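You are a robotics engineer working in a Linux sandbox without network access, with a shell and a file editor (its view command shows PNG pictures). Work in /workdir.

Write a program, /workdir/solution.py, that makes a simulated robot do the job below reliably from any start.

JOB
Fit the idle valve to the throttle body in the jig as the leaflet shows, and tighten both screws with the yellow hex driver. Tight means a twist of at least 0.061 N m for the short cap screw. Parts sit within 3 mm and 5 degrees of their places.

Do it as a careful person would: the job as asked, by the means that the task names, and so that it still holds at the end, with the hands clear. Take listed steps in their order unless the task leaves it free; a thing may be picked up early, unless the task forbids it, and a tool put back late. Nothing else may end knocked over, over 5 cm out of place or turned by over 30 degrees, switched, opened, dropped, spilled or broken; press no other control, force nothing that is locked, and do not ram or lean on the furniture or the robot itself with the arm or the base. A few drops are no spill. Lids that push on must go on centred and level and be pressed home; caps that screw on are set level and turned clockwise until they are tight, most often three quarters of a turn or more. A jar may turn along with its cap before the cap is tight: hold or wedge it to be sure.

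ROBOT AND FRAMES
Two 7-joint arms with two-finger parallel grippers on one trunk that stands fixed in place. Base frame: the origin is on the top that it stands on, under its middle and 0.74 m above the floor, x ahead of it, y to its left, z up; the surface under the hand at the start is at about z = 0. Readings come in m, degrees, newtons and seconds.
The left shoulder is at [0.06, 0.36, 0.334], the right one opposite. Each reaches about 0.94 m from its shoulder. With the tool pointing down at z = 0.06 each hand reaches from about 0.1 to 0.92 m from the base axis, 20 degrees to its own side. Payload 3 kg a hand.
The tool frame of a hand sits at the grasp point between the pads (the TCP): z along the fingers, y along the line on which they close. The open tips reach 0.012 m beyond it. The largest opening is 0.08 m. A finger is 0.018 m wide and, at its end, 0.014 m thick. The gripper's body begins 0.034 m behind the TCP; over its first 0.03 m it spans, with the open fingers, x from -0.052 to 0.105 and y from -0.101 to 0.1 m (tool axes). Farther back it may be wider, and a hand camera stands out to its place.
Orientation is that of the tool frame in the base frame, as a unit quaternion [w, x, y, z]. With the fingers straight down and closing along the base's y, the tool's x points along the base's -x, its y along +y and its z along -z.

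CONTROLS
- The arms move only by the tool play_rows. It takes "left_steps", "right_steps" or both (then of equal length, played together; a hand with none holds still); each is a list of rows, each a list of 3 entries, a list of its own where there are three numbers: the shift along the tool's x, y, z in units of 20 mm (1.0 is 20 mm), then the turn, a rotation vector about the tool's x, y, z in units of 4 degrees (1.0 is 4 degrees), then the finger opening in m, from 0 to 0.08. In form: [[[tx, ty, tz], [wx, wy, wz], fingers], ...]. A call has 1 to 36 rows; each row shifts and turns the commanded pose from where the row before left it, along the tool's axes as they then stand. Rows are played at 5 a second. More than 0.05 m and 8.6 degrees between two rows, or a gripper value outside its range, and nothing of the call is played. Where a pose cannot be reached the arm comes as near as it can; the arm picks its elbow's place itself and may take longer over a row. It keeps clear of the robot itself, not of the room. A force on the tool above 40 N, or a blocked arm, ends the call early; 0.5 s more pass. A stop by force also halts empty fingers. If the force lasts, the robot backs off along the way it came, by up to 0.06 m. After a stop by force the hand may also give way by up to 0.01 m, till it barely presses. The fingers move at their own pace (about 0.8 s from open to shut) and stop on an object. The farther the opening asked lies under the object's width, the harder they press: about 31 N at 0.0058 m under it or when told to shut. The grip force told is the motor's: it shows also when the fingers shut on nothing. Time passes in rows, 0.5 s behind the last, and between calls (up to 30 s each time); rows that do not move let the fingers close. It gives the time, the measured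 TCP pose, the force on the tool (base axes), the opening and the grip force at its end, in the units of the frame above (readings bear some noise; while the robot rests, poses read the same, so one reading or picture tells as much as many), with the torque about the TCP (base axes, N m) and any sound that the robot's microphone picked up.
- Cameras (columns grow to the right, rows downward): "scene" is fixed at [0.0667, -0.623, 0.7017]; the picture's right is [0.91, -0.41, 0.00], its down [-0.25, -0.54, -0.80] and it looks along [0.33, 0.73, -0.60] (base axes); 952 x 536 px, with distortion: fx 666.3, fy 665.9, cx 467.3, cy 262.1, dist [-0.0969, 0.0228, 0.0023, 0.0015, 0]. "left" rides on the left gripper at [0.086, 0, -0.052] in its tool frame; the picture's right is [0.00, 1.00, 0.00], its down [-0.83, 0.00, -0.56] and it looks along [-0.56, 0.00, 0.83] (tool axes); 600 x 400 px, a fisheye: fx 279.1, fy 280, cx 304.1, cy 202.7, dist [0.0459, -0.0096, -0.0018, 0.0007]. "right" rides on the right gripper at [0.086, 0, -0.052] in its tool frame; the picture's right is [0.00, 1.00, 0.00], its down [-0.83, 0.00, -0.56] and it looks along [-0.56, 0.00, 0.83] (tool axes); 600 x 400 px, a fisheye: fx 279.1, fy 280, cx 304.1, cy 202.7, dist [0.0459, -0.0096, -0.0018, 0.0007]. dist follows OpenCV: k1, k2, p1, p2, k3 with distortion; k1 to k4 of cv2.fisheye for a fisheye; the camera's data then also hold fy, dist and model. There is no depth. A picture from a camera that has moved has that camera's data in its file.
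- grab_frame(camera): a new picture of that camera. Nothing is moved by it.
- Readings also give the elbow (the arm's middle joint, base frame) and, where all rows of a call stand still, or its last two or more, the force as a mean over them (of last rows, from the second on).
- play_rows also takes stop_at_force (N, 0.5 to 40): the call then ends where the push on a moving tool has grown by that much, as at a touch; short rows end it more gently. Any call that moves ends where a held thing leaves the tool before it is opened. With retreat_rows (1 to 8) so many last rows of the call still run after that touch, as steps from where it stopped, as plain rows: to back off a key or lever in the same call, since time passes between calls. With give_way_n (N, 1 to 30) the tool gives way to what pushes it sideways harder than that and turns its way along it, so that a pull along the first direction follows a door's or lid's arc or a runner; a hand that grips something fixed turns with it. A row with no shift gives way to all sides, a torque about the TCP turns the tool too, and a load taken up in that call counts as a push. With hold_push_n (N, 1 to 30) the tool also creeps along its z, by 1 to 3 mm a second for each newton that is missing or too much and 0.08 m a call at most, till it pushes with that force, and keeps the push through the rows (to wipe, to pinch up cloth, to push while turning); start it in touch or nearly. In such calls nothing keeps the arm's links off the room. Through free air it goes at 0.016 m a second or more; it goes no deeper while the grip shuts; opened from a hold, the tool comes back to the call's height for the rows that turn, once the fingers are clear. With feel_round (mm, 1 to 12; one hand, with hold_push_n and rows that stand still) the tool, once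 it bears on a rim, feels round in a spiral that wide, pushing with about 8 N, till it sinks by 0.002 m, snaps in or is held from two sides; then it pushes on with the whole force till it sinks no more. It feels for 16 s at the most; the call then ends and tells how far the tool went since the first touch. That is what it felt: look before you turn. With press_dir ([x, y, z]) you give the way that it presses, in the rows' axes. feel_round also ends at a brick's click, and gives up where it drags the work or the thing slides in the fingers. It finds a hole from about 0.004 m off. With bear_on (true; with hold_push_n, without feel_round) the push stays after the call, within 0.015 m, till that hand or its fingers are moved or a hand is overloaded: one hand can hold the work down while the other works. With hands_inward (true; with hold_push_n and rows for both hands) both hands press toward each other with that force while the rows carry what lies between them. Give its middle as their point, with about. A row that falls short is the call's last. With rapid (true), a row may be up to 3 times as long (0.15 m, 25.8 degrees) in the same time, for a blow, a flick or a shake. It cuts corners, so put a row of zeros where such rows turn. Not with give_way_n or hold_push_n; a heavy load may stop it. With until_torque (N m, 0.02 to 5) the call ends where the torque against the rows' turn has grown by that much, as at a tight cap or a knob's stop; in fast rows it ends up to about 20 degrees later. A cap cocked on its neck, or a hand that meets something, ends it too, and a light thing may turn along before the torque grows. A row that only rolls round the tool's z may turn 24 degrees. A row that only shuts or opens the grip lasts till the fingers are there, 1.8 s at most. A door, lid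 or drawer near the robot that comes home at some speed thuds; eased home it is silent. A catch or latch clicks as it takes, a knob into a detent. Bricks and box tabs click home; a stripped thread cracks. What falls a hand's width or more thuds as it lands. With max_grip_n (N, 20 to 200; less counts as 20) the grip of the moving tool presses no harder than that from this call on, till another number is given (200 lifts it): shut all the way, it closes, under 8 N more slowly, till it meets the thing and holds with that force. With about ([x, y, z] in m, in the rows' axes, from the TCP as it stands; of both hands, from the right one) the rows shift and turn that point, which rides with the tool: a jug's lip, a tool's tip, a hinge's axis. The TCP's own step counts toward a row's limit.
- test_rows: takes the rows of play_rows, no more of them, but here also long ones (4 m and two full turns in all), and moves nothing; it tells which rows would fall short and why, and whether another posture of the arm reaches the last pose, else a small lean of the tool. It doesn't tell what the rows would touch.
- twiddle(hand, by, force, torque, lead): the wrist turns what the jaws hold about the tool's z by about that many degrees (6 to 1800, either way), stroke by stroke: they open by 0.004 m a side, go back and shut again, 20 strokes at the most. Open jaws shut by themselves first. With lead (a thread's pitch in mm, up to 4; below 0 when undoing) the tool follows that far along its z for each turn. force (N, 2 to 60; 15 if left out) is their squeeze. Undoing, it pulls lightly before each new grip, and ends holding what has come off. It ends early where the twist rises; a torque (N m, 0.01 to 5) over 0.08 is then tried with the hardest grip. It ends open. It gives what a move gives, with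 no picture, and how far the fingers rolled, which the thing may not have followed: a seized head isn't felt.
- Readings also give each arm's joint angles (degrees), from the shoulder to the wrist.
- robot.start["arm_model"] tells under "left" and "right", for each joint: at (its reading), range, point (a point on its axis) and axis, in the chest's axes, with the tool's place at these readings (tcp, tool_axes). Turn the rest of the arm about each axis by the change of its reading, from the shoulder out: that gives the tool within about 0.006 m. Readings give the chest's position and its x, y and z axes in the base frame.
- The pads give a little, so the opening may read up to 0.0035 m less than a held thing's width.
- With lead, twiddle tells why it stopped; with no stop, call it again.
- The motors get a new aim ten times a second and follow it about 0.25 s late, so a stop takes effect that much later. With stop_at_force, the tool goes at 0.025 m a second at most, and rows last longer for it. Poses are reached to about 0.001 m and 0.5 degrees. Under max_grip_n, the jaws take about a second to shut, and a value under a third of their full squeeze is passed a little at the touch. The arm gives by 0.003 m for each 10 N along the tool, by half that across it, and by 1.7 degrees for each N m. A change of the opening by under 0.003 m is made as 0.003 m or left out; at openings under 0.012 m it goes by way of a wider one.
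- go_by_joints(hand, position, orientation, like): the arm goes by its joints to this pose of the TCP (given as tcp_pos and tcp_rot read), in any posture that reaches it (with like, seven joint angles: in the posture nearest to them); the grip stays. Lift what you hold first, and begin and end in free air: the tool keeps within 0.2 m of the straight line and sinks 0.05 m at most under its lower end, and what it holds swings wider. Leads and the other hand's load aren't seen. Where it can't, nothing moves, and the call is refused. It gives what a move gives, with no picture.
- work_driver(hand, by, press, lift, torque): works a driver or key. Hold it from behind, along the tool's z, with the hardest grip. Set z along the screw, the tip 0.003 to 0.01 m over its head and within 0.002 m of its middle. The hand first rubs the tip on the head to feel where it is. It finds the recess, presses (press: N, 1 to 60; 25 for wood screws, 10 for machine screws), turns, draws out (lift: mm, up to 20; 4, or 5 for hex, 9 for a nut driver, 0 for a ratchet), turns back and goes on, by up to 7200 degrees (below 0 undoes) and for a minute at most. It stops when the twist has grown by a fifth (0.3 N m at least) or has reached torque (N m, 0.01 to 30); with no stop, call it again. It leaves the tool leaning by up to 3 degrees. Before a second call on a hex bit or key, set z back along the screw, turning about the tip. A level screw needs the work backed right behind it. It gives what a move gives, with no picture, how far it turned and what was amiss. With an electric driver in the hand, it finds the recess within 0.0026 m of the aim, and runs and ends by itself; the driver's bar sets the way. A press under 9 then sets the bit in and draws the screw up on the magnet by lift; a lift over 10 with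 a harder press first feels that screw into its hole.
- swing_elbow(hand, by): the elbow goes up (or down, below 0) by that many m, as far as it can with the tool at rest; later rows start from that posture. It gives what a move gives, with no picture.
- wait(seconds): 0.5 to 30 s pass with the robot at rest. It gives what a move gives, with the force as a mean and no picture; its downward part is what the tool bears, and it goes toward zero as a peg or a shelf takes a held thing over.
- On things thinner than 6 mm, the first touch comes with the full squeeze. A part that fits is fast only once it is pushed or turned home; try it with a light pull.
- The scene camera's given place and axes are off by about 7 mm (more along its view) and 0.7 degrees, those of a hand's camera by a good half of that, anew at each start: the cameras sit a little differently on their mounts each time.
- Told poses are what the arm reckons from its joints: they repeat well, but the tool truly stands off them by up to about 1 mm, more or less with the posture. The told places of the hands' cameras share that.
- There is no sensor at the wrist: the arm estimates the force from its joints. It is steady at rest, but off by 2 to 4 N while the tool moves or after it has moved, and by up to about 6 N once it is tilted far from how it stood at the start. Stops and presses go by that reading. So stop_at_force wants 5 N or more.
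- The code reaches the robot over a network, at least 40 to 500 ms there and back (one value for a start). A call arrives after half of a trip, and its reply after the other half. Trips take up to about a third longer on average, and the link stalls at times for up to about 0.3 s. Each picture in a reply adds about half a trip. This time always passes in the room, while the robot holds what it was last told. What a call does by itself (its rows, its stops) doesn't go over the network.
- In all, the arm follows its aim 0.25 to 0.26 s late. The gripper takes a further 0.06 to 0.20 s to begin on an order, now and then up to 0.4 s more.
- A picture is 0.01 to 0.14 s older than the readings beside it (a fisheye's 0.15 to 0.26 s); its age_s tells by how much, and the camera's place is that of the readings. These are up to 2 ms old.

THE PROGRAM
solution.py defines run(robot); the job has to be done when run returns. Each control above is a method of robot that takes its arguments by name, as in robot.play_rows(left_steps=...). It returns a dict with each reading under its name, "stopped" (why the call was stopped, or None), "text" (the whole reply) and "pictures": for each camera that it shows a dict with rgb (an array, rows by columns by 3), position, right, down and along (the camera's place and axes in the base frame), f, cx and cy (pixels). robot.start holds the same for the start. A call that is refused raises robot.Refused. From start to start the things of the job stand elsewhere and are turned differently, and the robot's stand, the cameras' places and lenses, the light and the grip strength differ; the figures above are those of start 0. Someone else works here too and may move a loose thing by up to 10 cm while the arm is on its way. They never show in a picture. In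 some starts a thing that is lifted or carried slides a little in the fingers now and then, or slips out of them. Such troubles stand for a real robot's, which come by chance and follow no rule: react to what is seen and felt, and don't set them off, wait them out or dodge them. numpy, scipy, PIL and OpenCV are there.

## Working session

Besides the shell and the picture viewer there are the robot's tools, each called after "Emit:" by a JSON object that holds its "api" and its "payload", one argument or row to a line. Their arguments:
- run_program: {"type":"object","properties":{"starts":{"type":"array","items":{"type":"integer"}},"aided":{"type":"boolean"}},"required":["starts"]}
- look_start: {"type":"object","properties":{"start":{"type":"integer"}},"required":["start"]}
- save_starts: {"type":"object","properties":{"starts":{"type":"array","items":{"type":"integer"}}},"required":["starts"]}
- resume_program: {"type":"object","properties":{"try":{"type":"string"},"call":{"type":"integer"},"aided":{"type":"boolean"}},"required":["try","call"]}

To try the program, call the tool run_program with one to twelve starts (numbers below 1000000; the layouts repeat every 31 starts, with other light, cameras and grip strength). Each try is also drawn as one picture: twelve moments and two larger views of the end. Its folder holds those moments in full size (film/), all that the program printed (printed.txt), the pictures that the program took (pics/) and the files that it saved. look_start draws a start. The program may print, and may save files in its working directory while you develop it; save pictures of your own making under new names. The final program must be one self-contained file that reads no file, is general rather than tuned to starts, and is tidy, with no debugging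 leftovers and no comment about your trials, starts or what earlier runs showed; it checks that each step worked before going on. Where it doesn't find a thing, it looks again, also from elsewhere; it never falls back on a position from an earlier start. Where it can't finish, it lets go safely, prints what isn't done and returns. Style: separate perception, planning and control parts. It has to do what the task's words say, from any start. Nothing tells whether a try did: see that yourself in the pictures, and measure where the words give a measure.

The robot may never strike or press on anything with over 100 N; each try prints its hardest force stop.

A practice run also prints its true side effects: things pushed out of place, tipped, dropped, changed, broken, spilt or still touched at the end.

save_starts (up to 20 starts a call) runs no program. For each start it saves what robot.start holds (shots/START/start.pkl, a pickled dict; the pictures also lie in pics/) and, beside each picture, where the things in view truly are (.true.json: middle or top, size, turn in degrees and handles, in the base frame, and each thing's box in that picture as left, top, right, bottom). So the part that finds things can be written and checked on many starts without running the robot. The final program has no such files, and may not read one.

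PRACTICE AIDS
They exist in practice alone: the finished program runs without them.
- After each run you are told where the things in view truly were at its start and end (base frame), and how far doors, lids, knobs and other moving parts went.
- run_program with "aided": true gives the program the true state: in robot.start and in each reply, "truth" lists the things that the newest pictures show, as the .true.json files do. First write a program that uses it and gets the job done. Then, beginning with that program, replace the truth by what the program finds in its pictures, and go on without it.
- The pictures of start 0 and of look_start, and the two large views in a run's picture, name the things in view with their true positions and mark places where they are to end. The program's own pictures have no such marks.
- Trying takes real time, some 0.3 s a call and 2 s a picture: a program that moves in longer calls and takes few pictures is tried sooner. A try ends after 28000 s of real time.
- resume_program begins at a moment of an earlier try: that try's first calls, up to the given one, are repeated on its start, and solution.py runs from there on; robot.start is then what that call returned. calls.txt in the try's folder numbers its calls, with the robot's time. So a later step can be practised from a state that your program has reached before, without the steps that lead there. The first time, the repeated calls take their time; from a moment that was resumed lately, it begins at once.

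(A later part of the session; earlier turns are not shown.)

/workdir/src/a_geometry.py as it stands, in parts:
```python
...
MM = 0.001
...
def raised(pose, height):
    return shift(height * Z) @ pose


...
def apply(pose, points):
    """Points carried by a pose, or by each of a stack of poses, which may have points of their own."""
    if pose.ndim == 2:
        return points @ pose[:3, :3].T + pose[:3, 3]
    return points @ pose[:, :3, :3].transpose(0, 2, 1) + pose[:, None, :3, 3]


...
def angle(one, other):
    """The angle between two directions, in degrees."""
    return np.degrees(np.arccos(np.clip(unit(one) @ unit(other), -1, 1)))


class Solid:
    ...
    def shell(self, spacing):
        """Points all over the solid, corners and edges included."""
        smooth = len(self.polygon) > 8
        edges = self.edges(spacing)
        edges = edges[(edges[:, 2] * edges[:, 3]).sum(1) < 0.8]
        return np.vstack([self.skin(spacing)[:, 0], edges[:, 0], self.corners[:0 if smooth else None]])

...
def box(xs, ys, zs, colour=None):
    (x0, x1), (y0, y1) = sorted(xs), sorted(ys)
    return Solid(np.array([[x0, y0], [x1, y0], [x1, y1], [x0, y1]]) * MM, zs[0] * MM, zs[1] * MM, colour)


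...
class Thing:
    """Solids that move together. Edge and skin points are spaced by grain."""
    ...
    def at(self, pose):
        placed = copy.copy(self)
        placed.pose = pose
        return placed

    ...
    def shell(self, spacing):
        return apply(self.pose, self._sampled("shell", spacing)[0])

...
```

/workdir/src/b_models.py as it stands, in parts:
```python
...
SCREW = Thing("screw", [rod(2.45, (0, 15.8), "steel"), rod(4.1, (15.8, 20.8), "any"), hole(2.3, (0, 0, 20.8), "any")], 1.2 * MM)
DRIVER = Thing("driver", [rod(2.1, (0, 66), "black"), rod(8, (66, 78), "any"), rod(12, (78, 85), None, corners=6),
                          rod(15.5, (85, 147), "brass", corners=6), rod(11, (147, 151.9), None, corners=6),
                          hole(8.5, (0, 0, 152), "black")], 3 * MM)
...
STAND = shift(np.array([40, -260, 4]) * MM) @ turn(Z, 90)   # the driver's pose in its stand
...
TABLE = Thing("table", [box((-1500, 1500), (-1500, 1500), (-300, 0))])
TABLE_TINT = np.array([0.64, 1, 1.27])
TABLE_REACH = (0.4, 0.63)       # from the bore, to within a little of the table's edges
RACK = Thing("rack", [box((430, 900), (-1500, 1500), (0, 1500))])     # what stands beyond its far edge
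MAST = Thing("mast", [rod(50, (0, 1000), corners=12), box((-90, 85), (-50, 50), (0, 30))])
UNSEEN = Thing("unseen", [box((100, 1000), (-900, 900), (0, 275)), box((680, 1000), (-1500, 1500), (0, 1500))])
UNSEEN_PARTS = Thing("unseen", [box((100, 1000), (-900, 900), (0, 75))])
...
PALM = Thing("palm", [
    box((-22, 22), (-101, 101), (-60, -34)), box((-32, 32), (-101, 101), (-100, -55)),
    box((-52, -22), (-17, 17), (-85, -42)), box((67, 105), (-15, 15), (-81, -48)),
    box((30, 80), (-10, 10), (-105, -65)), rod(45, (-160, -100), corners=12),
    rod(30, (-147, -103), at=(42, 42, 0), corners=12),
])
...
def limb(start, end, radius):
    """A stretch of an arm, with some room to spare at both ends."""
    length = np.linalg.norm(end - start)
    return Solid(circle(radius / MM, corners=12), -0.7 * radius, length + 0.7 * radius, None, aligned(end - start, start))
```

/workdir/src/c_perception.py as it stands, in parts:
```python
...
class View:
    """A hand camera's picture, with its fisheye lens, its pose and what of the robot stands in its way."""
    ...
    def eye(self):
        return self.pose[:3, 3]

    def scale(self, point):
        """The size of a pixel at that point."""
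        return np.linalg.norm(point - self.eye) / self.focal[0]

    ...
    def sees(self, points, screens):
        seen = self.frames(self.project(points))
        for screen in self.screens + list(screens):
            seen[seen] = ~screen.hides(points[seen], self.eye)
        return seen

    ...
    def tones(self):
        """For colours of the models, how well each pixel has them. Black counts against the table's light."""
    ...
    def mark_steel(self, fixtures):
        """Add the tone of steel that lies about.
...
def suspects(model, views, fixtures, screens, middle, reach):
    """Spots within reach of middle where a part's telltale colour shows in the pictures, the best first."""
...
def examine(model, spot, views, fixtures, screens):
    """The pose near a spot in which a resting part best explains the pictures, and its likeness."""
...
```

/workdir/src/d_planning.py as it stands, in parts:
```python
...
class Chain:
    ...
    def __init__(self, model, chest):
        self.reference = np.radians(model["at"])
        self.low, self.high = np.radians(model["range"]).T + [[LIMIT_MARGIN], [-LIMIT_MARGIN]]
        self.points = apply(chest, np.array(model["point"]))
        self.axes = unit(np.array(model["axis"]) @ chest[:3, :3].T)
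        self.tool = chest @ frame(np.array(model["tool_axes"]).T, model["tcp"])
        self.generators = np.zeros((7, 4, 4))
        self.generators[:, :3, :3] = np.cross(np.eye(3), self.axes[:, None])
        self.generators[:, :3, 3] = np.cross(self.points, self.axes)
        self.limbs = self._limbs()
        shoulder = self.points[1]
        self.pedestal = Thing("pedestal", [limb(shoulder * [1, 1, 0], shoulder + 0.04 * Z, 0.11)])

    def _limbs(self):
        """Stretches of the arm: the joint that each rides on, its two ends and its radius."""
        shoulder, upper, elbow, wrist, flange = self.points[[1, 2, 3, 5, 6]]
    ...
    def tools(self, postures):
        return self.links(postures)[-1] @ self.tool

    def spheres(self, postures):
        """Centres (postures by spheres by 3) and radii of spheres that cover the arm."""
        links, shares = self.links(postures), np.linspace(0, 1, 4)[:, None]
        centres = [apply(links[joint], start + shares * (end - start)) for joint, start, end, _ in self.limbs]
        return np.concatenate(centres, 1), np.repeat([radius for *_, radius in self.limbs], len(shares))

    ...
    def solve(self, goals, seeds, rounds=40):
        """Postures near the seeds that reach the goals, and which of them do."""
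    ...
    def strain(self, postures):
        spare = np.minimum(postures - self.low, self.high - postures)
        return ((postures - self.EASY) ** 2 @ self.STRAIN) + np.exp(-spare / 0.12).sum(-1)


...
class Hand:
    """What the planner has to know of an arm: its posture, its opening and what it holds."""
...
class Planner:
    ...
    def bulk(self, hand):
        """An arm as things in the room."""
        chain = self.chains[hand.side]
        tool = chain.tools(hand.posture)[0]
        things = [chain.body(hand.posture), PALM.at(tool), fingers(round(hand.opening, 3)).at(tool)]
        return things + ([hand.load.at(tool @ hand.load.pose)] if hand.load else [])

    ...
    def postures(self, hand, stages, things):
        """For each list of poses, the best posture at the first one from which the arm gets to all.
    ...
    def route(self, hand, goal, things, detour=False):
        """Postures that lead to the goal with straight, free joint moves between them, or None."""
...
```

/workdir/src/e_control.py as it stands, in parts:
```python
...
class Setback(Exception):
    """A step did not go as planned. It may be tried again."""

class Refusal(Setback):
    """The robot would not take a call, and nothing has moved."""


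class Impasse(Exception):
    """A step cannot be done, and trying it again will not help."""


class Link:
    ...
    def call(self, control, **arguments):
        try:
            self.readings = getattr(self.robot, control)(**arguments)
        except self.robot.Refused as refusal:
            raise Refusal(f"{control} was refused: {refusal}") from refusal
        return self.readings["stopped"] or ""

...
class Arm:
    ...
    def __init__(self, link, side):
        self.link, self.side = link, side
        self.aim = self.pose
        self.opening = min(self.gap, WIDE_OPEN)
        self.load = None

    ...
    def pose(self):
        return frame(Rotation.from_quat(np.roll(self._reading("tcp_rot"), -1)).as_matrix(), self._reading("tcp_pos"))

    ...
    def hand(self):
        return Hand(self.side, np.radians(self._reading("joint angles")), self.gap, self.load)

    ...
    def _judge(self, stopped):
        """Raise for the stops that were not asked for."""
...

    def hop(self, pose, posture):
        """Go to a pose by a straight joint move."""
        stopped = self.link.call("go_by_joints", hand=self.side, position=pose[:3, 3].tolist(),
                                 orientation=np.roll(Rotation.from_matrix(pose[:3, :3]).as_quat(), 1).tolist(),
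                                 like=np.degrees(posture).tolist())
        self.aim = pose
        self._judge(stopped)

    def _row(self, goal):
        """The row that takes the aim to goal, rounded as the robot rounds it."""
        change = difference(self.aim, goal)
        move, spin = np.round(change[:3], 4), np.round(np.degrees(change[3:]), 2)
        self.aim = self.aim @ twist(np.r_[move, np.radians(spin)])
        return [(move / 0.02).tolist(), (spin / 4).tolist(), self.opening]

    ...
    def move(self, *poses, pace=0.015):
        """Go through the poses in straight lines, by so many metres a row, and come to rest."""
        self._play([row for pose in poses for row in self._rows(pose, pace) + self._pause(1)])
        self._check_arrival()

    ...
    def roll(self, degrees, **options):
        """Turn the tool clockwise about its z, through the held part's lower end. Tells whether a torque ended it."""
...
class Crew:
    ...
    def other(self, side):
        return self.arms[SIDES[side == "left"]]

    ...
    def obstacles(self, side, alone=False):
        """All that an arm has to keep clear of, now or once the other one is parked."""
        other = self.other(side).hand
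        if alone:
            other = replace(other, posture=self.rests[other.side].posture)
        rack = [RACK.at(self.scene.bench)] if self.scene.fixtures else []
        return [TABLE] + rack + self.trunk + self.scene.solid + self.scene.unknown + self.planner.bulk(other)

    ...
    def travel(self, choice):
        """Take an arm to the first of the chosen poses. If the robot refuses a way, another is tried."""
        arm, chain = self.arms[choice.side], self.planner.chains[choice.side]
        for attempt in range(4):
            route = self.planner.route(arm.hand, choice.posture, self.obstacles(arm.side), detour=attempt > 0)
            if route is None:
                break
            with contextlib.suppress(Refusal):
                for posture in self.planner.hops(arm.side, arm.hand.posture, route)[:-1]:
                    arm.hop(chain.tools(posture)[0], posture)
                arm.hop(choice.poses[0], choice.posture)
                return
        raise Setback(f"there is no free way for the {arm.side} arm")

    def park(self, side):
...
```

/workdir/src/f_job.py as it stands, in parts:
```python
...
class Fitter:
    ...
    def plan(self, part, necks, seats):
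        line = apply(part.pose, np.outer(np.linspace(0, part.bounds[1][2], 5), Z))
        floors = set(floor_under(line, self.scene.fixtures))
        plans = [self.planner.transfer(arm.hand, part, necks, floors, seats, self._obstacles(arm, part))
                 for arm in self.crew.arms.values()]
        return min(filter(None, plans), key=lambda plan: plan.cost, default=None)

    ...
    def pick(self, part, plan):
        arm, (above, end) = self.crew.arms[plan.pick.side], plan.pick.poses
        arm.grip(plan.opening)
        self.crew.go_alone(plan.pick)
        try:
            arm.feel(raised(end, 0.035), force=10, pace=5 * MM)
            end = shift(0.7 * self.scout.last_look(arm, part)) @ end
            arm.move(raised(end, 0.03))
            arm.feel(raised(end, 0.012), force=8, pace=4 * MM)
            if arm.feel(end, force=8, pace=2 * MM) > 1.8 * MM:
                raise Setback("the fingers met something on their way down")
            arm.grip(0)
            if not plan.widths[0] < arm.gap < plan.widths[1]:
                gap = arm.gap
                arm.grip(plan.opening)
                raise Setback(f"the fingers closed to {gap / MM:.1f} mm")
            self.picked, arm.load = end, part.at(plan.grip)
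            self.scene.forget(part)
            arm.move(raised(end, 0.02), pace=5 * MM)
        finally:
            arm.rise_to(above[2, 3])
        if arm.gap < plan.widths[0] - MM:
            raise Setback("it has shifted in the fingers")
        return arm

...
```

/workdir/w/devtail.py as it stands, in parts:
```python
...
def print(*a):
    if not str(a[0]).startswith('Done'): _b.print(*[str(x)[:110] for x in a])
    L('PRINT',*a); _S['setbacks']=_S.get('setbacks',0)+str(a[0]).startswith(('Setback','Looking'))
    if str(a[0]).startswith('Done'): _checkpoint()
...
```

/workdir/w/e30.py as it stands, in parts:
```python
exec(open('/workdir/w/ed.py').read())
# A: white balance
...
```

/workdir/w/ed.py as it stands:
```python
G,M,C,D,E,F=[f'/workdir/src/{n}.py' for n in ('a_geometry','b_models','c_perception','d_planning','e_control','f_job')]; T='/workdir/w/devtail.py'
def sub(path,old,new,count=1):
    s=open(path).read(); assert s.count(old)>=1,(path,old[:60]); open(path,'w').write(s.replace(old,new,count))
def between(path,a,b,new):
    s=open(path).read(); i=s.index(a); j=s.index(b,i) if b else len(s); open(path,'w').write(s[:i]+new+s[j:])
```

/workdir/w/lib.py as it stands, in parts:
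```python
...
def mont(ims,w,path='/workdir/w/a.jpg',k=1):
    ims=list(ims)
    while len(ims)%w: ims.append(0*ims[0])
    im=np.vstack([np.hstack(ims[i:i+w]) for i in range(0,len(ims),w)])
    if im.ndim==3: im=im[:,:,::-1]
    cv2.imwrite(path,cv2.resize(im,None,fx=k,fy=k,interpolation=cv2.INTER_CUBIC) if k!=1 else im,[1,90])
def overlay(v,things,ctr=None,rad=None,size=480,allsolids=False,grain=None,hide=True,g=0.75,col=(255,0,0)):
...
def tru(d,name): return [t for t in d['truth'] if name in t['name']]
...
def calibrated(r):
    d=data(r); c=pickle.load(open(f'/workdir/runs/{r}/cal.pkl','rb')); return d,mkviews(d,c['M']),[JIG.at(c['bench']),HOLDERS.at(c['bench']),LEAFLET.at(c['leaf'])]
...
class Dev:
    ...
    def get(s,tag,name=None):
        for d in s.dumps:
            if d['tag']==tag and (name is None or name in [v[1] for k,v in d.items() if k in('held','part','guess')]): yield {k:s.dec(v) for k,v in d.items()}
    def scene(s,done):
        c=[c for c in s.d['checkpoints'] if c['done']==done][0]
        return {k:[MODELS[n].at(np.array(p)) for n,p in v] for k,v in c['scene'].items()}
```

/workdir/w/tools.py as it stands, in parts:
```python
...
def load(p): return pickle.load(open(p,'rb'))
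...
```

```bash
cd /workdir/w; cat > t22.py <<'E'
from lib import *
D=Dev('030_start48'); P=D.P; sc=D.scene(1); B=sc['fixtures'][0].pose
q0=np.radians([50.9, 46.5, 14.9, 88.3, -26.0, 7.7, -94.7]); q1=np.radians([-30,-51,-3,154,-2,76,-31.])
things=[TABLE]+D.trunk+sc['fixtures']+sc['others']+P.bulk(Hand('left',np.radians([-30.0, -51.0, -3.0, 154.0, -2.0, 76.0, -31.0]),.08))
for extra in ([],[RACK.at(B)]):
    t0=time.time(); r=P.route(Hand('right',q0,.028),q1,things+extra); print(np.degrees(r).round(),time.time()-t0)
    path=np.vstack([np.linspace(a,b,30) for a,b in zip([q0]+r,r)]); T=P.chains['right'].tools(path); pts=apply(T,PALM.shell(.02)); k=pts[:,:,0].max(1).argmax()
    print('max x rel',(pts[k,:,0].max()-B[0,3]),T[k,:3,3]-B[:3,3])
E
python3 t22.py; cat ../runs/030_start48/printed.txt | tail -12 | cut -c1-300
```

```text
[[-30. -51.  -3. 154.  -2.  76. -31.]] 0.03617978096008301
max x rel 0.4224759622036023 [ 0.343 -0.076  0.353]
[[ 49.  42.  18.  89. -24.  12. -96.]
 [-30. -51.  -3. 154.  -2.  76. -31.]] 0.09177613258361816
max x rel 0.41133005141674606 [ 0.332 -0.076  0.372]
Moving the slide to the open table first.
Setback with the slide: there is no free way for the right arm
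Moving the slide to the open table first.
Setback with the slide: there is no free way for the right arm
Setback with the slide: there is no free way for the right arm
Moving the slide to the open table first.
Setback with the slide: there is no free way for the right arm
Moving the slide to the open table first.
Setback with the slide: there is no free way for the right arm
Setback with the slide: there is no free way for the right arm
DEV CAP
steps 1 calls 263 pics 51 t 666 real 565
```

```bash
cd /workdir; ls runs/030_start48/film; grep -n "STOP\|REFUSED\|travel" runs/030_start36/log.txt | grep -B2 -A1 STOP | cut -c1-220 | head -50
```

```text
00_0s.png
01_25s.png
02_52s.png
03_74s.png
04_128s.png
05_162s.png
06_207s.png
07_291s.png
08_361s.png
09_430s.png
10_543s.png
11_666s.png
47:[c44 t101 r138]    travel right [210.  21. 104.] cost 1.2 [  45.   19.   28.  132.  -22.   64. -106.] off 2 1.4s
57:[c47 t113 r152]    travel right [277. -13. 149.] cost 2.7 [ 46.  10.  14. 134. -10.  65.  -8.] off 1 1.9s
64:[c55 t127 r162] STOP play_rows stopped in row 5 (right hand): the held thing left the tool; the commanded pose is now the measured one
67:[c59 t135 r167]    travel right [ 300. -520.  380.] cost 1.2 [-30. -51.  -3. 154.  -2.  76. -31.] off 0 4.5s
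--
102:[c84 t203 r258]    travel right [239.  34.  80.] cost 1.1 [ 54.  25.  18. 126. -27.  66. -81.] off 2 1.5s
112:[c87 t214 r271]    travel right [276. -13. 148.] cost 2.6 [ 52.  10.   8. 134.  -9.  65.  -9.] off 0 1.7s
118:[c94 t226 r280] STOP play_rows stopped in row 5 (right hand): the held thing left the tool; the commanded pose is now the measured one
121:[c98 t234 r284]    travel right [ 300. -520.  380.] cost 1.2 [-30. -51.  -3. 154.  -2.  76. -31.] off 0 2.8s
--
181:[c174 t405 r448]    travel right [237.  33. 128.] cost 1.9 [ 38.  12.  32. 137. -24.  54.  -2.] off 1 2.5s
190:[c183 t423 r464]    travel right [476. 222. 100.] cost 1.3 [ 54.  50.   7.  78. -31.  62. -44.] off 1 3.2s
194:[c190 t439 r475] STOP go_by_joints stopped (right hand): the force on the tool passed its limit at 66 N (the readings are from after the stop); the commanded pose is now the measured one
197:[c191 t440 r475] STOP go_by_joints stopped (right hand): the force on the tool passed its limit at 79 N (the readings are from after the stop); the commanded pose is now the measured one
199:[c193 t444 r477]    travel right [ 300. -520.  380.] cost 1.2 [-30. -51.  -3. 154.  -3.  76. -31.] off 0 1.8s
--
290:[c295 t659 r685]    travel right [228.  59. 127.] cost 0.9 [ 53.   8.  15. 142.  -3.  36. -90.] off 2 0.7s
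299:[c304 t677 r697]    travel right [468. 228.  88.] cost 1.6 [  58.   50.   -3.   77.    1.   59. -105.] off 2 2.3s
303:[c311 t692 r707] STOP go_by_joints stopped (right hand): the force on the tool passed its limit at 120 N (the readings are from after the stop); the commanded pose is now the measured one
306:[c312 t693 r707] STOP go_by_joints stopped (right hand): the force on the tool passed its limit at 44 N (the readings are from after the stop); the commanded pose is now the measured one
308:[c313 t694 r708] STOP go_by_joints stopped (right hand): the force on the tool passed its limit at 40 N (the readings are from after the stop); the commanded pose is now the measured one
311:[c314 t695 r708] STOP go_by_joints stopped (right hand): the force on the tool passed its limit at 40 N (the readings are from after the stop); the commanded pose is now the measured one
314:[c315 t696 r709] STOP go_by_joints stopped (right hand): the force on the tool passed its limit at 40 N (the readings are from after the stop); the commanded pose is now the measured one
```

View /workdir/runs/030_start48/film.png

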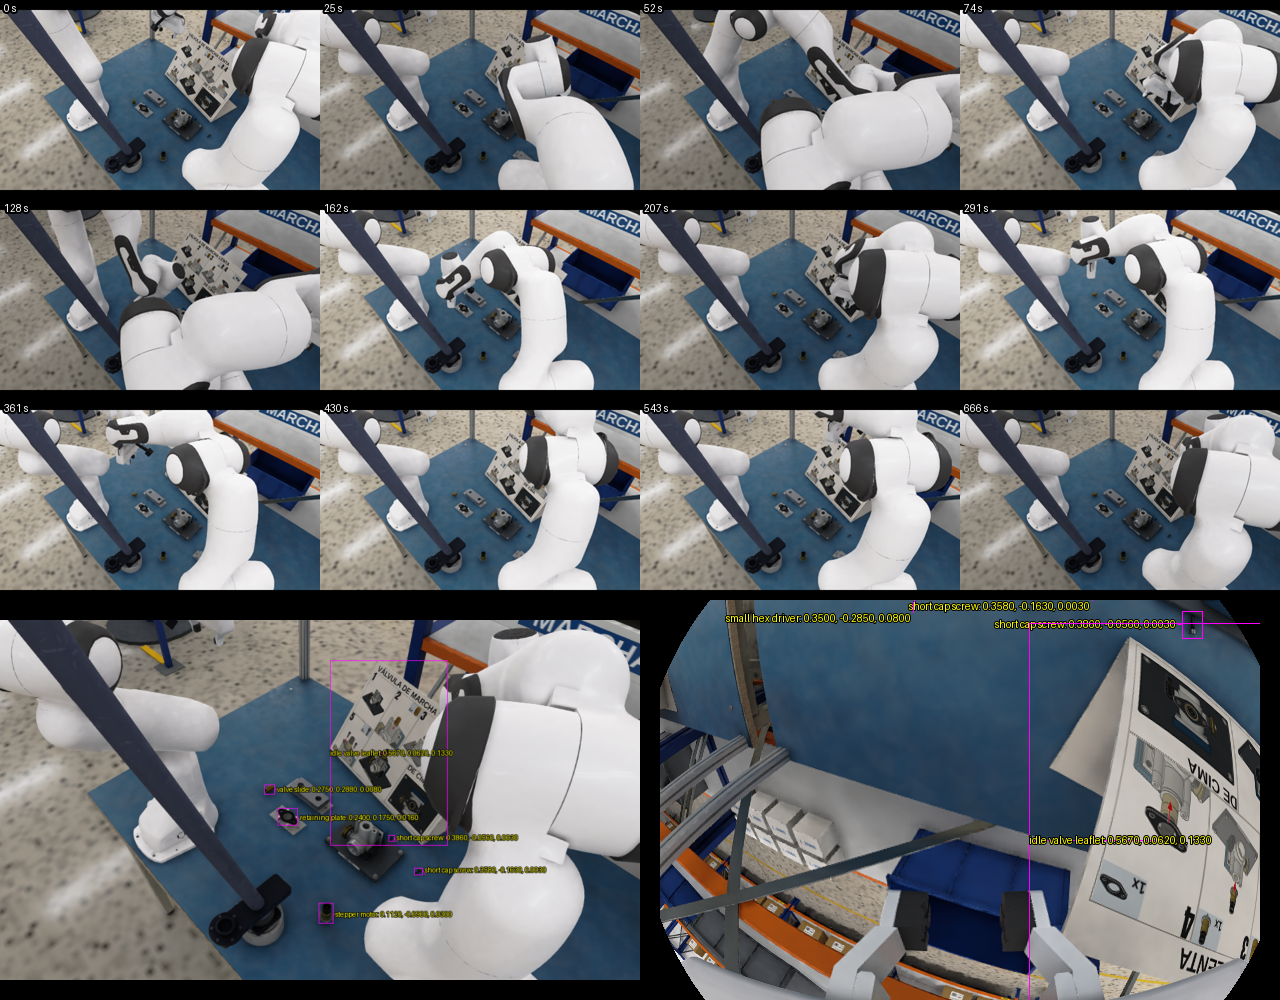

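```bash
cd /workdir; cp solution.py w/solution_030.py; cat > solution.py <<'E'
def run(robot):
    s=robot.start
    for k in ('t','stopped','right_tcp_pos','right_tcp_rot','right_joint angles','right_contact_force','right_wrist_torque','right_elbow'): print(k,s.get(k))
    robot.grab_frame(camera='scene'); robot.grab_frame(camera='right'); robot.grab_frame(camera='left')
E
```

```text
(no output)
```

Emit:
{"api": "resume_program", "payload": {
  "try": "030_start48",
  "call": 240
}}

```text
start 48: the program ran to its end; ended at 610 s after 3 calls; force stops 1, the hardest at 89 N; side effects: none; picture: runs/031_start48/film.png
truly, at the start (base frame, m): valve slide middle [0.233, 0.246, 0.012], turned 86.0 degrees; stepper motor middle [0.112, -0.09, 0.03], turned 46.0 degrees; retaining plate middle [0.24, 0.175, 0.016], turned -90.0 degrees; short cap screw middle [0.386, -0.056, 0.003], turned 110.0 degrees; short cap screw middle [0.358, -0.163, 0.003], turned 101.0 degrees; idle valve leaflet middle [0.567, 0.062, 0.133], turned -102.0 degrees; small hex driver middle [0.35, -0.285, 0.08], turned -90.0 degrees
truly, at the end (base frame, m): valve slide middle [0.275, 0.288, 0.008], turned 91.0 degrees; stepper motor middle [0.112, -0.09, 0.03], turned 46.0 degrees; retaining plate middle [0.24, 0.175, 0.016], turned -90.0 degrees; short cap screw middle [0.386, -0.056, 0.003], turned 110.0 degrees; short cap screw middle [0.358, -0.163, 0.003], turned 101.0 degrees; idle valve leaflet middle [0.567, 0.062, 0.133], turned -102.0 degrees; small hex driver middle [0.35, -0.285, 0.08], turned -90.0 degrees
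t 607.8
stopped stopped (right hand): the force on the tool passed its limit at 89 N (the readings are from after the stop); the commanded pose is now the measured one
right_tcp_pos [0.6546, -0.1066, 0.3668]
right_tcp_rot [-0.14, 0.768, -0.602, 0.169]
right_joint angles [20.8, 5.1, 3.8, 114.6, -16.3, 37.9, -68.3]
right_contact_force [-1.2, 0.6, -0.5]
right_wrist_torque [-0.15, -0.37, 0.09]
right_elbow [0.161, -0.3162, 0.641]
```

```bash
cd /workdir; ls runs/031_start48/pics | tail; python3 -c "
import cv2,glob,numpy as np
fs=sorted(glob.glob('runs/031_start48/pics/*.png'))[-3:]
ims=[cv2.imread(f) for f in fs]; print(fs)
ims=[cv2.resize(i,(952,int(i.shape[0]*952/i.shape[1]))) for i in ims[:2]]
cv2.imwrite('w/a.jpg',np.vstack(ims))"
```

```text
281_scene.json
281_scene.png
282_right.json
282_right.png
283_left.json
283_left.png
['runs/031_start48/pics/281_scene.png', 'runs/031_start48/pics/282_right.png', 'runs/031_start48/pics/283_left.png']
```

View /workdir/w/a.jpg

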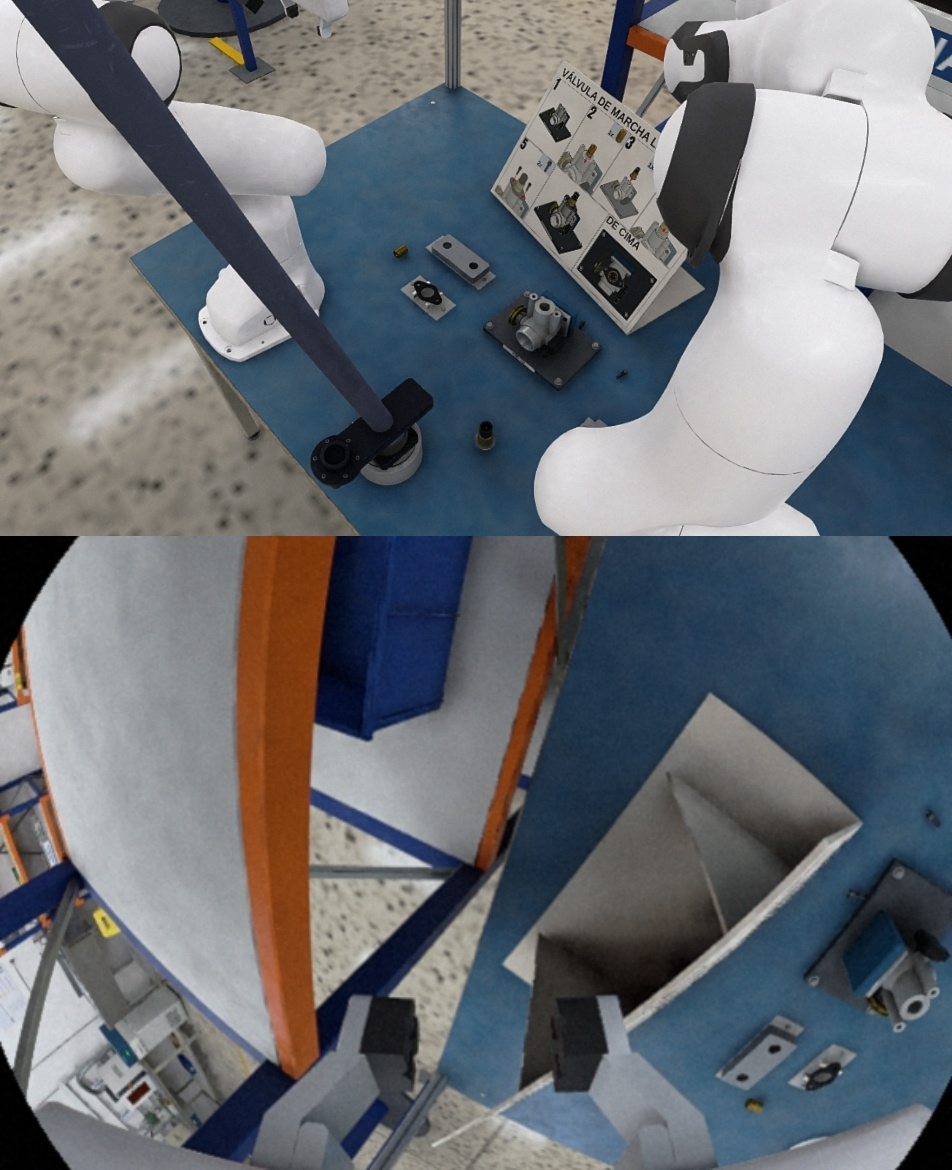

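```bash
cd /workdir; cat > solution.py <<'E'
import numpy as np
from scipy.spatial.transform import Rotation as R
def run(robot):
    for side,p in (('right',(0.3,-0.52,0.38)),):
        pass
    # draw back first, then look ahead from several places
    robot.go_by_joints(hand='right',position=[0.5,-0.15,0.45],orientation=[0,0,1,0])
    for side,pos in (('right',[(0.45,-0.45,0.45),(0.45,-0.25,0.45),(0.45,-0.25,0.6),(0.35,-0.5,0.4)]),('left',[(0.45,0.35,0.45),(0.45,0.15,0.5)])):
        for p in pos:
            for ang in (45,):
                rot=R.from_euler('y',-ang,degrees=True)*R.from_euler('y',180,degrees=True)
                try:
                    r=robot.go_by_joints(hand=side,position=list(p),orientation=np.roll(rot.as_quat(),1).tolist()); print(r['stopped'])
                    robot.grab_frame(camera=side)
                except robot.Refused as e: print(e)
    robot.grab_frame(camera='scene')
E
```

```text
(no output)
```

Emit:
{"api": "resume_program", "payload": {
  "try": "030_start48",
  "call": 240
}}

```text
start 48: the program ran to its end; ended at 630 s after 14 calls; force stops 1, the hardest at 89 N; side effects: none; picture: runs/032_start48/film.png
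truly, at the start (base frame, m): valve slide middle [0.233, 0.246, 0.012], turned 86.0 degrees; stepper motor middle [0.112, -0.09, 0.03], turned 46.0 degrees; retaining plate middle [0.24, 0.175, 0.016], turned -90.0 degrees; short cap screw middle [0.386, -0.056, 0.003], turned 110.0 degrees; short cap screw middle [0.358, -0.163, 0.003], turned 101.0 degrees; idle valve leaflet middle [0.567, 0.062, 0.133], turned -102.0 degrees; small hex driver middle [0.35, -0.285, 0.08], turned -90.0 degrees
truly, at the end (base frame, m): short cap screw middle [0.386, -0.056, 0.003], turned 110.0 degrees; short cap screw middle [0.358, -0.163, 0.003], turned 101.0 degrees; small hex driver middle [0.35, -0.285, 0.08], turned -90.0 degrees; idle valve leaflet middle [0.567, 0.062, 0.133], turned -102.0 degrees
None
None
None
None
None
None
```

```bash
cd /workdir; python3 -c "
import cv2,glob,numpy as np
fs=sorted(glob.glob('runs/032_start48/pics/*.png'))[-7:]
ims=[cv2.imread(f) for f in fs]; print(fs)
cv2.imwrite('w/a.jpg',np.vstack([np.hstack(ims[0:2]),np.hstack(ims[2:4]),np.hstack(ims[4:6])]))"
```

```text
['runs/032_start48/pics/284_right.png', 'runs/032_start48/pics/286_right.png', 'runs/032_start48/pics/288_right.png', 'runs/032_start48/pics/290_right.png', 'runs/032_start48/pics/292_left.png', 'runs/032_start48/pics/294_left.png', 'runs/032_start48/pics/295_scene.png']
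```

View /workdir/w/a.jpg

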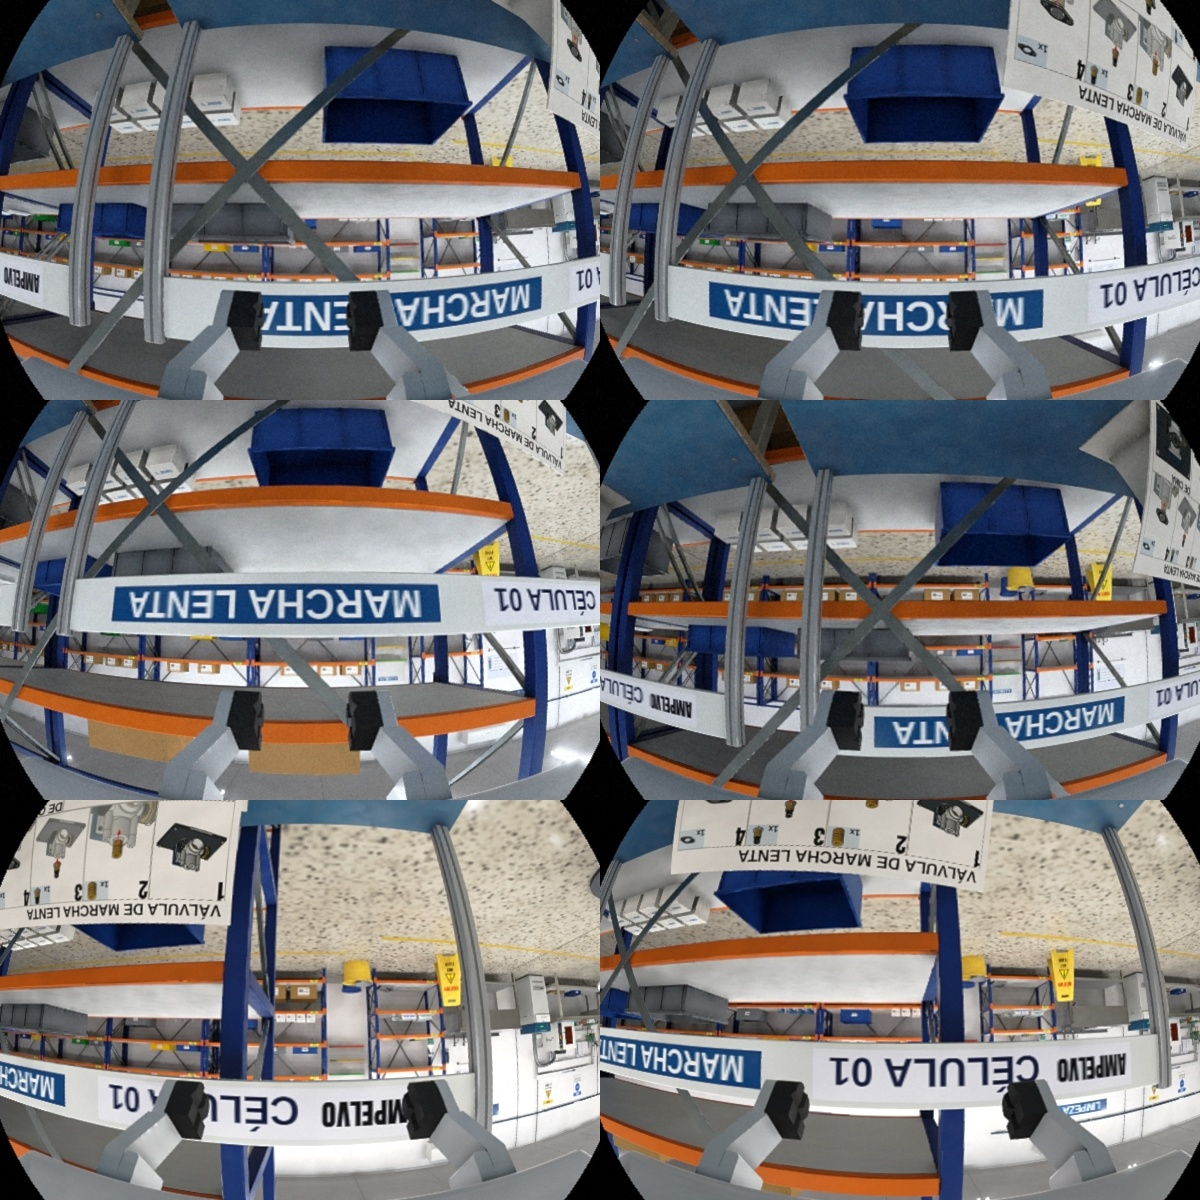

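```bash
cd /workdir/w; cat > t23.py <<'E'
from lib import *
D=Dev('030_start48'); B=D.scene(1)['fixtures'][0].pose; mounts=D.d['checkpoints'][0]['mounts']
def V(n,side):
    p=json.load(open(f'../runs/032_start48/pics/{n}_{side}.json')); p['rgb']=np.zeros((400,600,3)); p.setdefault('f',p.get('fx')); return View(p,side,np.array(mounts[side]),1,[])
def ray(v,px):
    flat=(np.array(px,float)-v.centre)/v.focal; s=b=np.linalg.norm(flat)
    for _ in range(6): s=b/np.polyval(v.bend,s**2)
    return v.eye,v.pose[:3,:3]@np.r_[np.sin(s)*flat/b,np.cos(s)]
def tri(*obs):
    A=np.zeros((3,3));c=np.zeros(3)
    for v,px in obs:
        e,d=ray(v,px); M=np.eye(3)-np.outer(d,d); A+=M;c+=M@e
    return ((np.linalg.solve(A,c)-B[:3,3])*1000).round()
a,b,c,d=[V(n,'right') for n in (284,286,288,290)]; e,f=V(292,'left'),V(294,'left')
print(tri((a,(540,277)),(b,(443,284)),(c,(440,184)),(d,(523,294))),tri((a,(541,311)),(b,(444,333)),(c,(441,221)),(d,(523,321))))
print(tri((b,(110,288)),(c,(113,184)),(d,(274,316))),tri((b,(110,333)),(c,(111,219)),(d,(274,347))))
print('board top/bottom near label',tri((b,(443,276)),(c,(440,175))),tri((b,(444,345)),(c,(441,233))))
print('right post foot',tri((a,(191,22)),(d,(223,70))),'top',tri((a,(154,342)),(b,(60,320)),(c,(63,233))),'left post foot',tri((e,(441,24)),(f,(505,24))))
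P=D.P; q=np.radians([20.8, 5.1, 3.8, 114.6, -16.3, 37.9, -68.3]); T=P.chains['right'].tools(q)[0]; pts=apply(T,PALM.shell(.005))-B[:3,3]; k=np.argsort(-pts[:,0])[:3]; print(pts[k]); cs,r=P.chains['right'].spheres(q); k=(cs[0][:,0]+r).argmax(); print(cs[0][k]-B[:3,3],r[k])
E
python3 t23.py
```

```text
[422. -23. 476.] [407. -32. 535.]
[ 406. -526.  480.] [ 401. -523.  539.]
board top/bottom near label [424. -21. 460.] [385. -42. 551.]
right post foot [ 413. -649.   -1.] top [ 407. -642.  559.] left post foot [447. 678. -54.]
[[ 0.423 -0.08   0.442]
 [ 0.423 -0.078  0.442]
 [ 0.422 -0.08   0.444]]
[ 0.279 -0.083  0.506] 0.052
```

```bash
cd /workdir; cd w; cat > e31.py <<'E'
exec(open('/workdir/w/ed.py').read())
sub(M,'''TABLE_REACH = (0.4, 0.63)       # from the bore, to within a little of the table's edges
RACK = Thing("rack", [box((430, 900), (-1500, 1500), (0, 1500))])     # what stands beyond its far edge
''','''TABLE_REACH = (0.36, 0.63)      # from the bore, to within a little of the table's edges
GANTRY = Thing("gantry", [box((385, 900), (-1500, 1500), (0, 1500))])     # the posts and the sign on its far edge
''')
sub(M,'box((680, 1000)','box((640, 1000)')
sub(E,'''        rack = [RACK.at(self.scene.bench)] if self.scene.fixtures else []
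        return [TABLE] + rack + self.trunk + self.scene.solid + self.scene.unknown + self.planner.bulk(other)''',
'''        room = [TABLE, self.planner.chains[other.side].precinct] + [GANTRY.at(jig.pose) for jig in self.scene.fixtures[:1]]
        return room + self.trunk + self.scene.solid + self.scene.unknown + self.planner.bulk(other)''')
sub(D,'''        self.pedestal = Thing("pedestal", [limb(shoulder * [1, 1, 0], shoulder + 0.04 * Z, 0.11)])
''','''        self.pedestal = Thing("pedestal", [limb(shoulder * [1, 1, 0], shoulder + 0.04 * Z, 0.11)])
        self.precinct = Thing("precinct", [limb(shoulder * [1, 1, 0], shoulder, 0.155)])    # closed to the other arm
        self.failures = np.zeros((0, 7))    # postures that have led to nothing
''')
sub(D,'''        return ((postures - self.EASY) ** 2 @ self.STRAIN) + np.exp(-spare / 0.12).sum(-1)
''','''        distrust = 3 * np.exp(-((postures[:, None] - self.failures) ** 2).sum(2) / 0.5).sum(1)
        return ((postures - self.EASY) ** 2 @ self.STRAIN) + np.exp(-spare / 0.12).sum(-1) + distrust

    def distrust(self, posture):
        self.failures = np.vstack([self.failures, posture])
''')
sub(E,'''class Refusal(Setback):
    """The robot would not take a call, and nothing has moved."""''','''class Refusal(Setback):
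    """A move could not be made, and the arm is where it was."""''')
between(E,'    def hop(self, pose, posture):','    def _row(self, goal):','''    def _go(self, pose, posture):
        stopped = self.link.call("go_by_joints", hand=self.side, position=pose[:3, 3].tolist(),
                                 orientation=np.roll(Rotation.from_matrix(pose[:3, :3]).as_quat(), 1).tolist(),
                                 like=np.degrees(posture).tolist())
        self.aim = pose
        self._judge(stopped)

    def hop(self, pose, posture):
        """Go to a pose by a straight joint move. If something is in the way, go back."""
        start = self.pose, self.hand.posture
        try:
            self._go(pose, posture)
        except Bump as bump:
            self._go(*start)
            raise Refusal(str(bump)) from bump

''')
sub(E,'''class Impasse(Exception):''','''class Bump(Setback):
    """A move was stopped on its way."""


class Impasse(Exception):''')
sub(E,'''            self.aim = self.pose
            raise Setback(stopped)''','''            self.aim = self.pose
            raise Bump(stopped)''')
sub(E,'''                return
        raise Setback(f"there is no free way''','''                return
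        chain.distrust(choice.posture)
        raise Setback(f"there is no free way''')
sub(F,'''            arm.move(raised(end, 0.02), pace=5 * MM)
        finally:''','''            arm.move(raised(end, 0.02), pace=5 * MM)
        except Setback:
            self.planner.chains[arm.side].distrust(plan.pick.posture)
            raise
        finally:''')
E
python3 e31.py; cat > t24.py <<'E'
from lib import *
d,views,F=calibrated('025_start8'); B=F[0].pose
print([ (v.tag,v.side) for v in views])
for t in tru(d,'screw'): print(np.array(t['centre'])-B[:3,3],t)
E
python3 t24.py
```

```text
[('survey', 'left'), ('survey', 'left'), ('survey', 'right'), ('survey', 'right'), ('jig', 'left'), ('jig', 'left'), ('jig', 'left'), ('jig', 'left'), ('valve slide', 'left'), ('valve slide', 'left'), ('retaining plate', 'left'), ('retaining plate', 'left'), ('stepper motor', 'left'), ('stepper motor', 'left'), ('jig', 'right'), ('jig', 'right'), ('jig', 'right'), ('jig', 'right'), ('short cap screw', 'right'), ('short cap screw', 'right'), ('short cap screw', 'right'), ('short cap screw', 'right'), ('small hex driver', 'right'), ('small hex driver', 'right')]
[-0.049 -0.244  0.005] {'name': 'short cap screw', 'centre': [0.311, -0.219, 0.005], 'size': [0.008, 0.008, 0.021], 'yaw': 48.0, 'tilt': 73, 'foot_top_z': [-0.003, 0.013]}
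[-0.038 -0.164  0.003] {'name': 'short cap screw', 'centre': [0.322, -0.139, 0.003], 'size': [0.008, 0.008, 0.021], 'yaw': -177.0, 'tilt': 84, 'foot_top_z': [-0.003, 0.01]}
```

```bash
cd /workdir/w; cat > t24.py <<'E'
from lib import *
d,views,F=calibrated('025_start8'); B=F[0].pose
c=np.array(tru(d,'screw')[0]['centre']); S=F+[DRIVER.at(B@STAND)]
vs=[v for v in views if v.tag=='short cap screw'][:2]
for v in views: v.mark_steel(S)
ims=[]
for v in vs+views[2:4]:
    ims.append(overlay(v,[],c,.03,300)); w=copy.copy(v); w.image=np.dstack([v.tones['steel']*215]*3).astype(np.float32); ims.append(overlay(w,F[1:2],c,.03,300))
D=Dev('030_start39'); st=next(D.get('stock')); B2=st['things'][0].pose; c2=apply(B2,np.array([-.049,-.244,.005]))
for v in st['views']: v.mark_steel(st['things'][:4])
for v in sorted([v for v in st['views'] if v.sees(c2[None]+.004*Z,st['things'][:4])[0]],key=lambda v:v.scale(c2))[:4]:
    ims.append(overlay(v,[],c2,.03,300)); w=copy.copy(v); w.image=np.dstack([v.tones['steel']*215]*3).astype(np.float32); ims.append(overlay(w,st['things'][1:2],c2,.03,300))
mont(ims,4)
s,p=examine(SCREW,c*[1,1,0],vs,F[:2],S); print(s,(p.middle-B[:3,3])*1e3,angle(p.pose[:3,2],Z))
print([(x*1e3).round() for x in suspects(SCREW,vs,F[:2],S,c[:2],(.03,.03))])
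sp,sc=suspects(SCREW,st['views'],st['things'][:2],st['things'][:4],(0.35,-0.1),(.33,.6)); print(np.c_[((sp-B2[:3,3])*1e3).round(),sc.round(2)][:30])
E
python3 t24.py
```

```text
0.2834710355438971 [ -48.8   -244.558    6.465] 79.15910983201914
[array([[ 305., -220.,    3.],
       [ 319., -218.,    0.],
       [ 281., -221.,    3.],
       [ 316., -190.,    0.]]), array([703., 647., 553., 277.])]
[[ 210.   -680.     -0.      0.91]
 [ 192.   -680.     -0.      0.9 ]
 [ 156.   -678.     -0.      0.89]
 [-248.   -676.     -0.      0.87]
 [ -36.   -168.     -0.      0.83]
 [-340.    -80.     -0.      0.79]
 [ 110.   -692.     -0.      0.77]
 [ 236.   -688.     -0.      0.77]
 [-280.   -674.     -0.      0.75]
 [-202.   -712.     -0.      0.72]
 [  -8.   -676.     -0.      0.69]
 [ -58.    200.      3.      0.69]
 [ -72.    232.      3.      0.62]
 [-316.    -80.     -0.      0.62]
 [ -84.    200.      3.      0.62]
 [ 278.   -690.     -0.      0.61]
 [ -42.   -240.     -0.      0.6 ]
 [ 192.    120.     -0.      0.6 ]
 [  66.   -718.     -0.      0.59]
 [ -30.    -24.     12.      0.58]
 [ -52.    158.      3.      0.57]
 [ 318.   -726.     -0.      0.57]
 [ 192.    100.     -0.      0.56]
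 [  -6.   -726.     -0.      0.56]
 [-120.   -710.     -0.      0.55]
 [-200.    -18.     -0.      0.53]
 [ 198.   -184.     -0.      0.53]
 [  70.    122.     -0.      0.53]
 [  -6.   -700.     -0.      0.52]
 [ 134.   -676.     -0.      0.52]]
```

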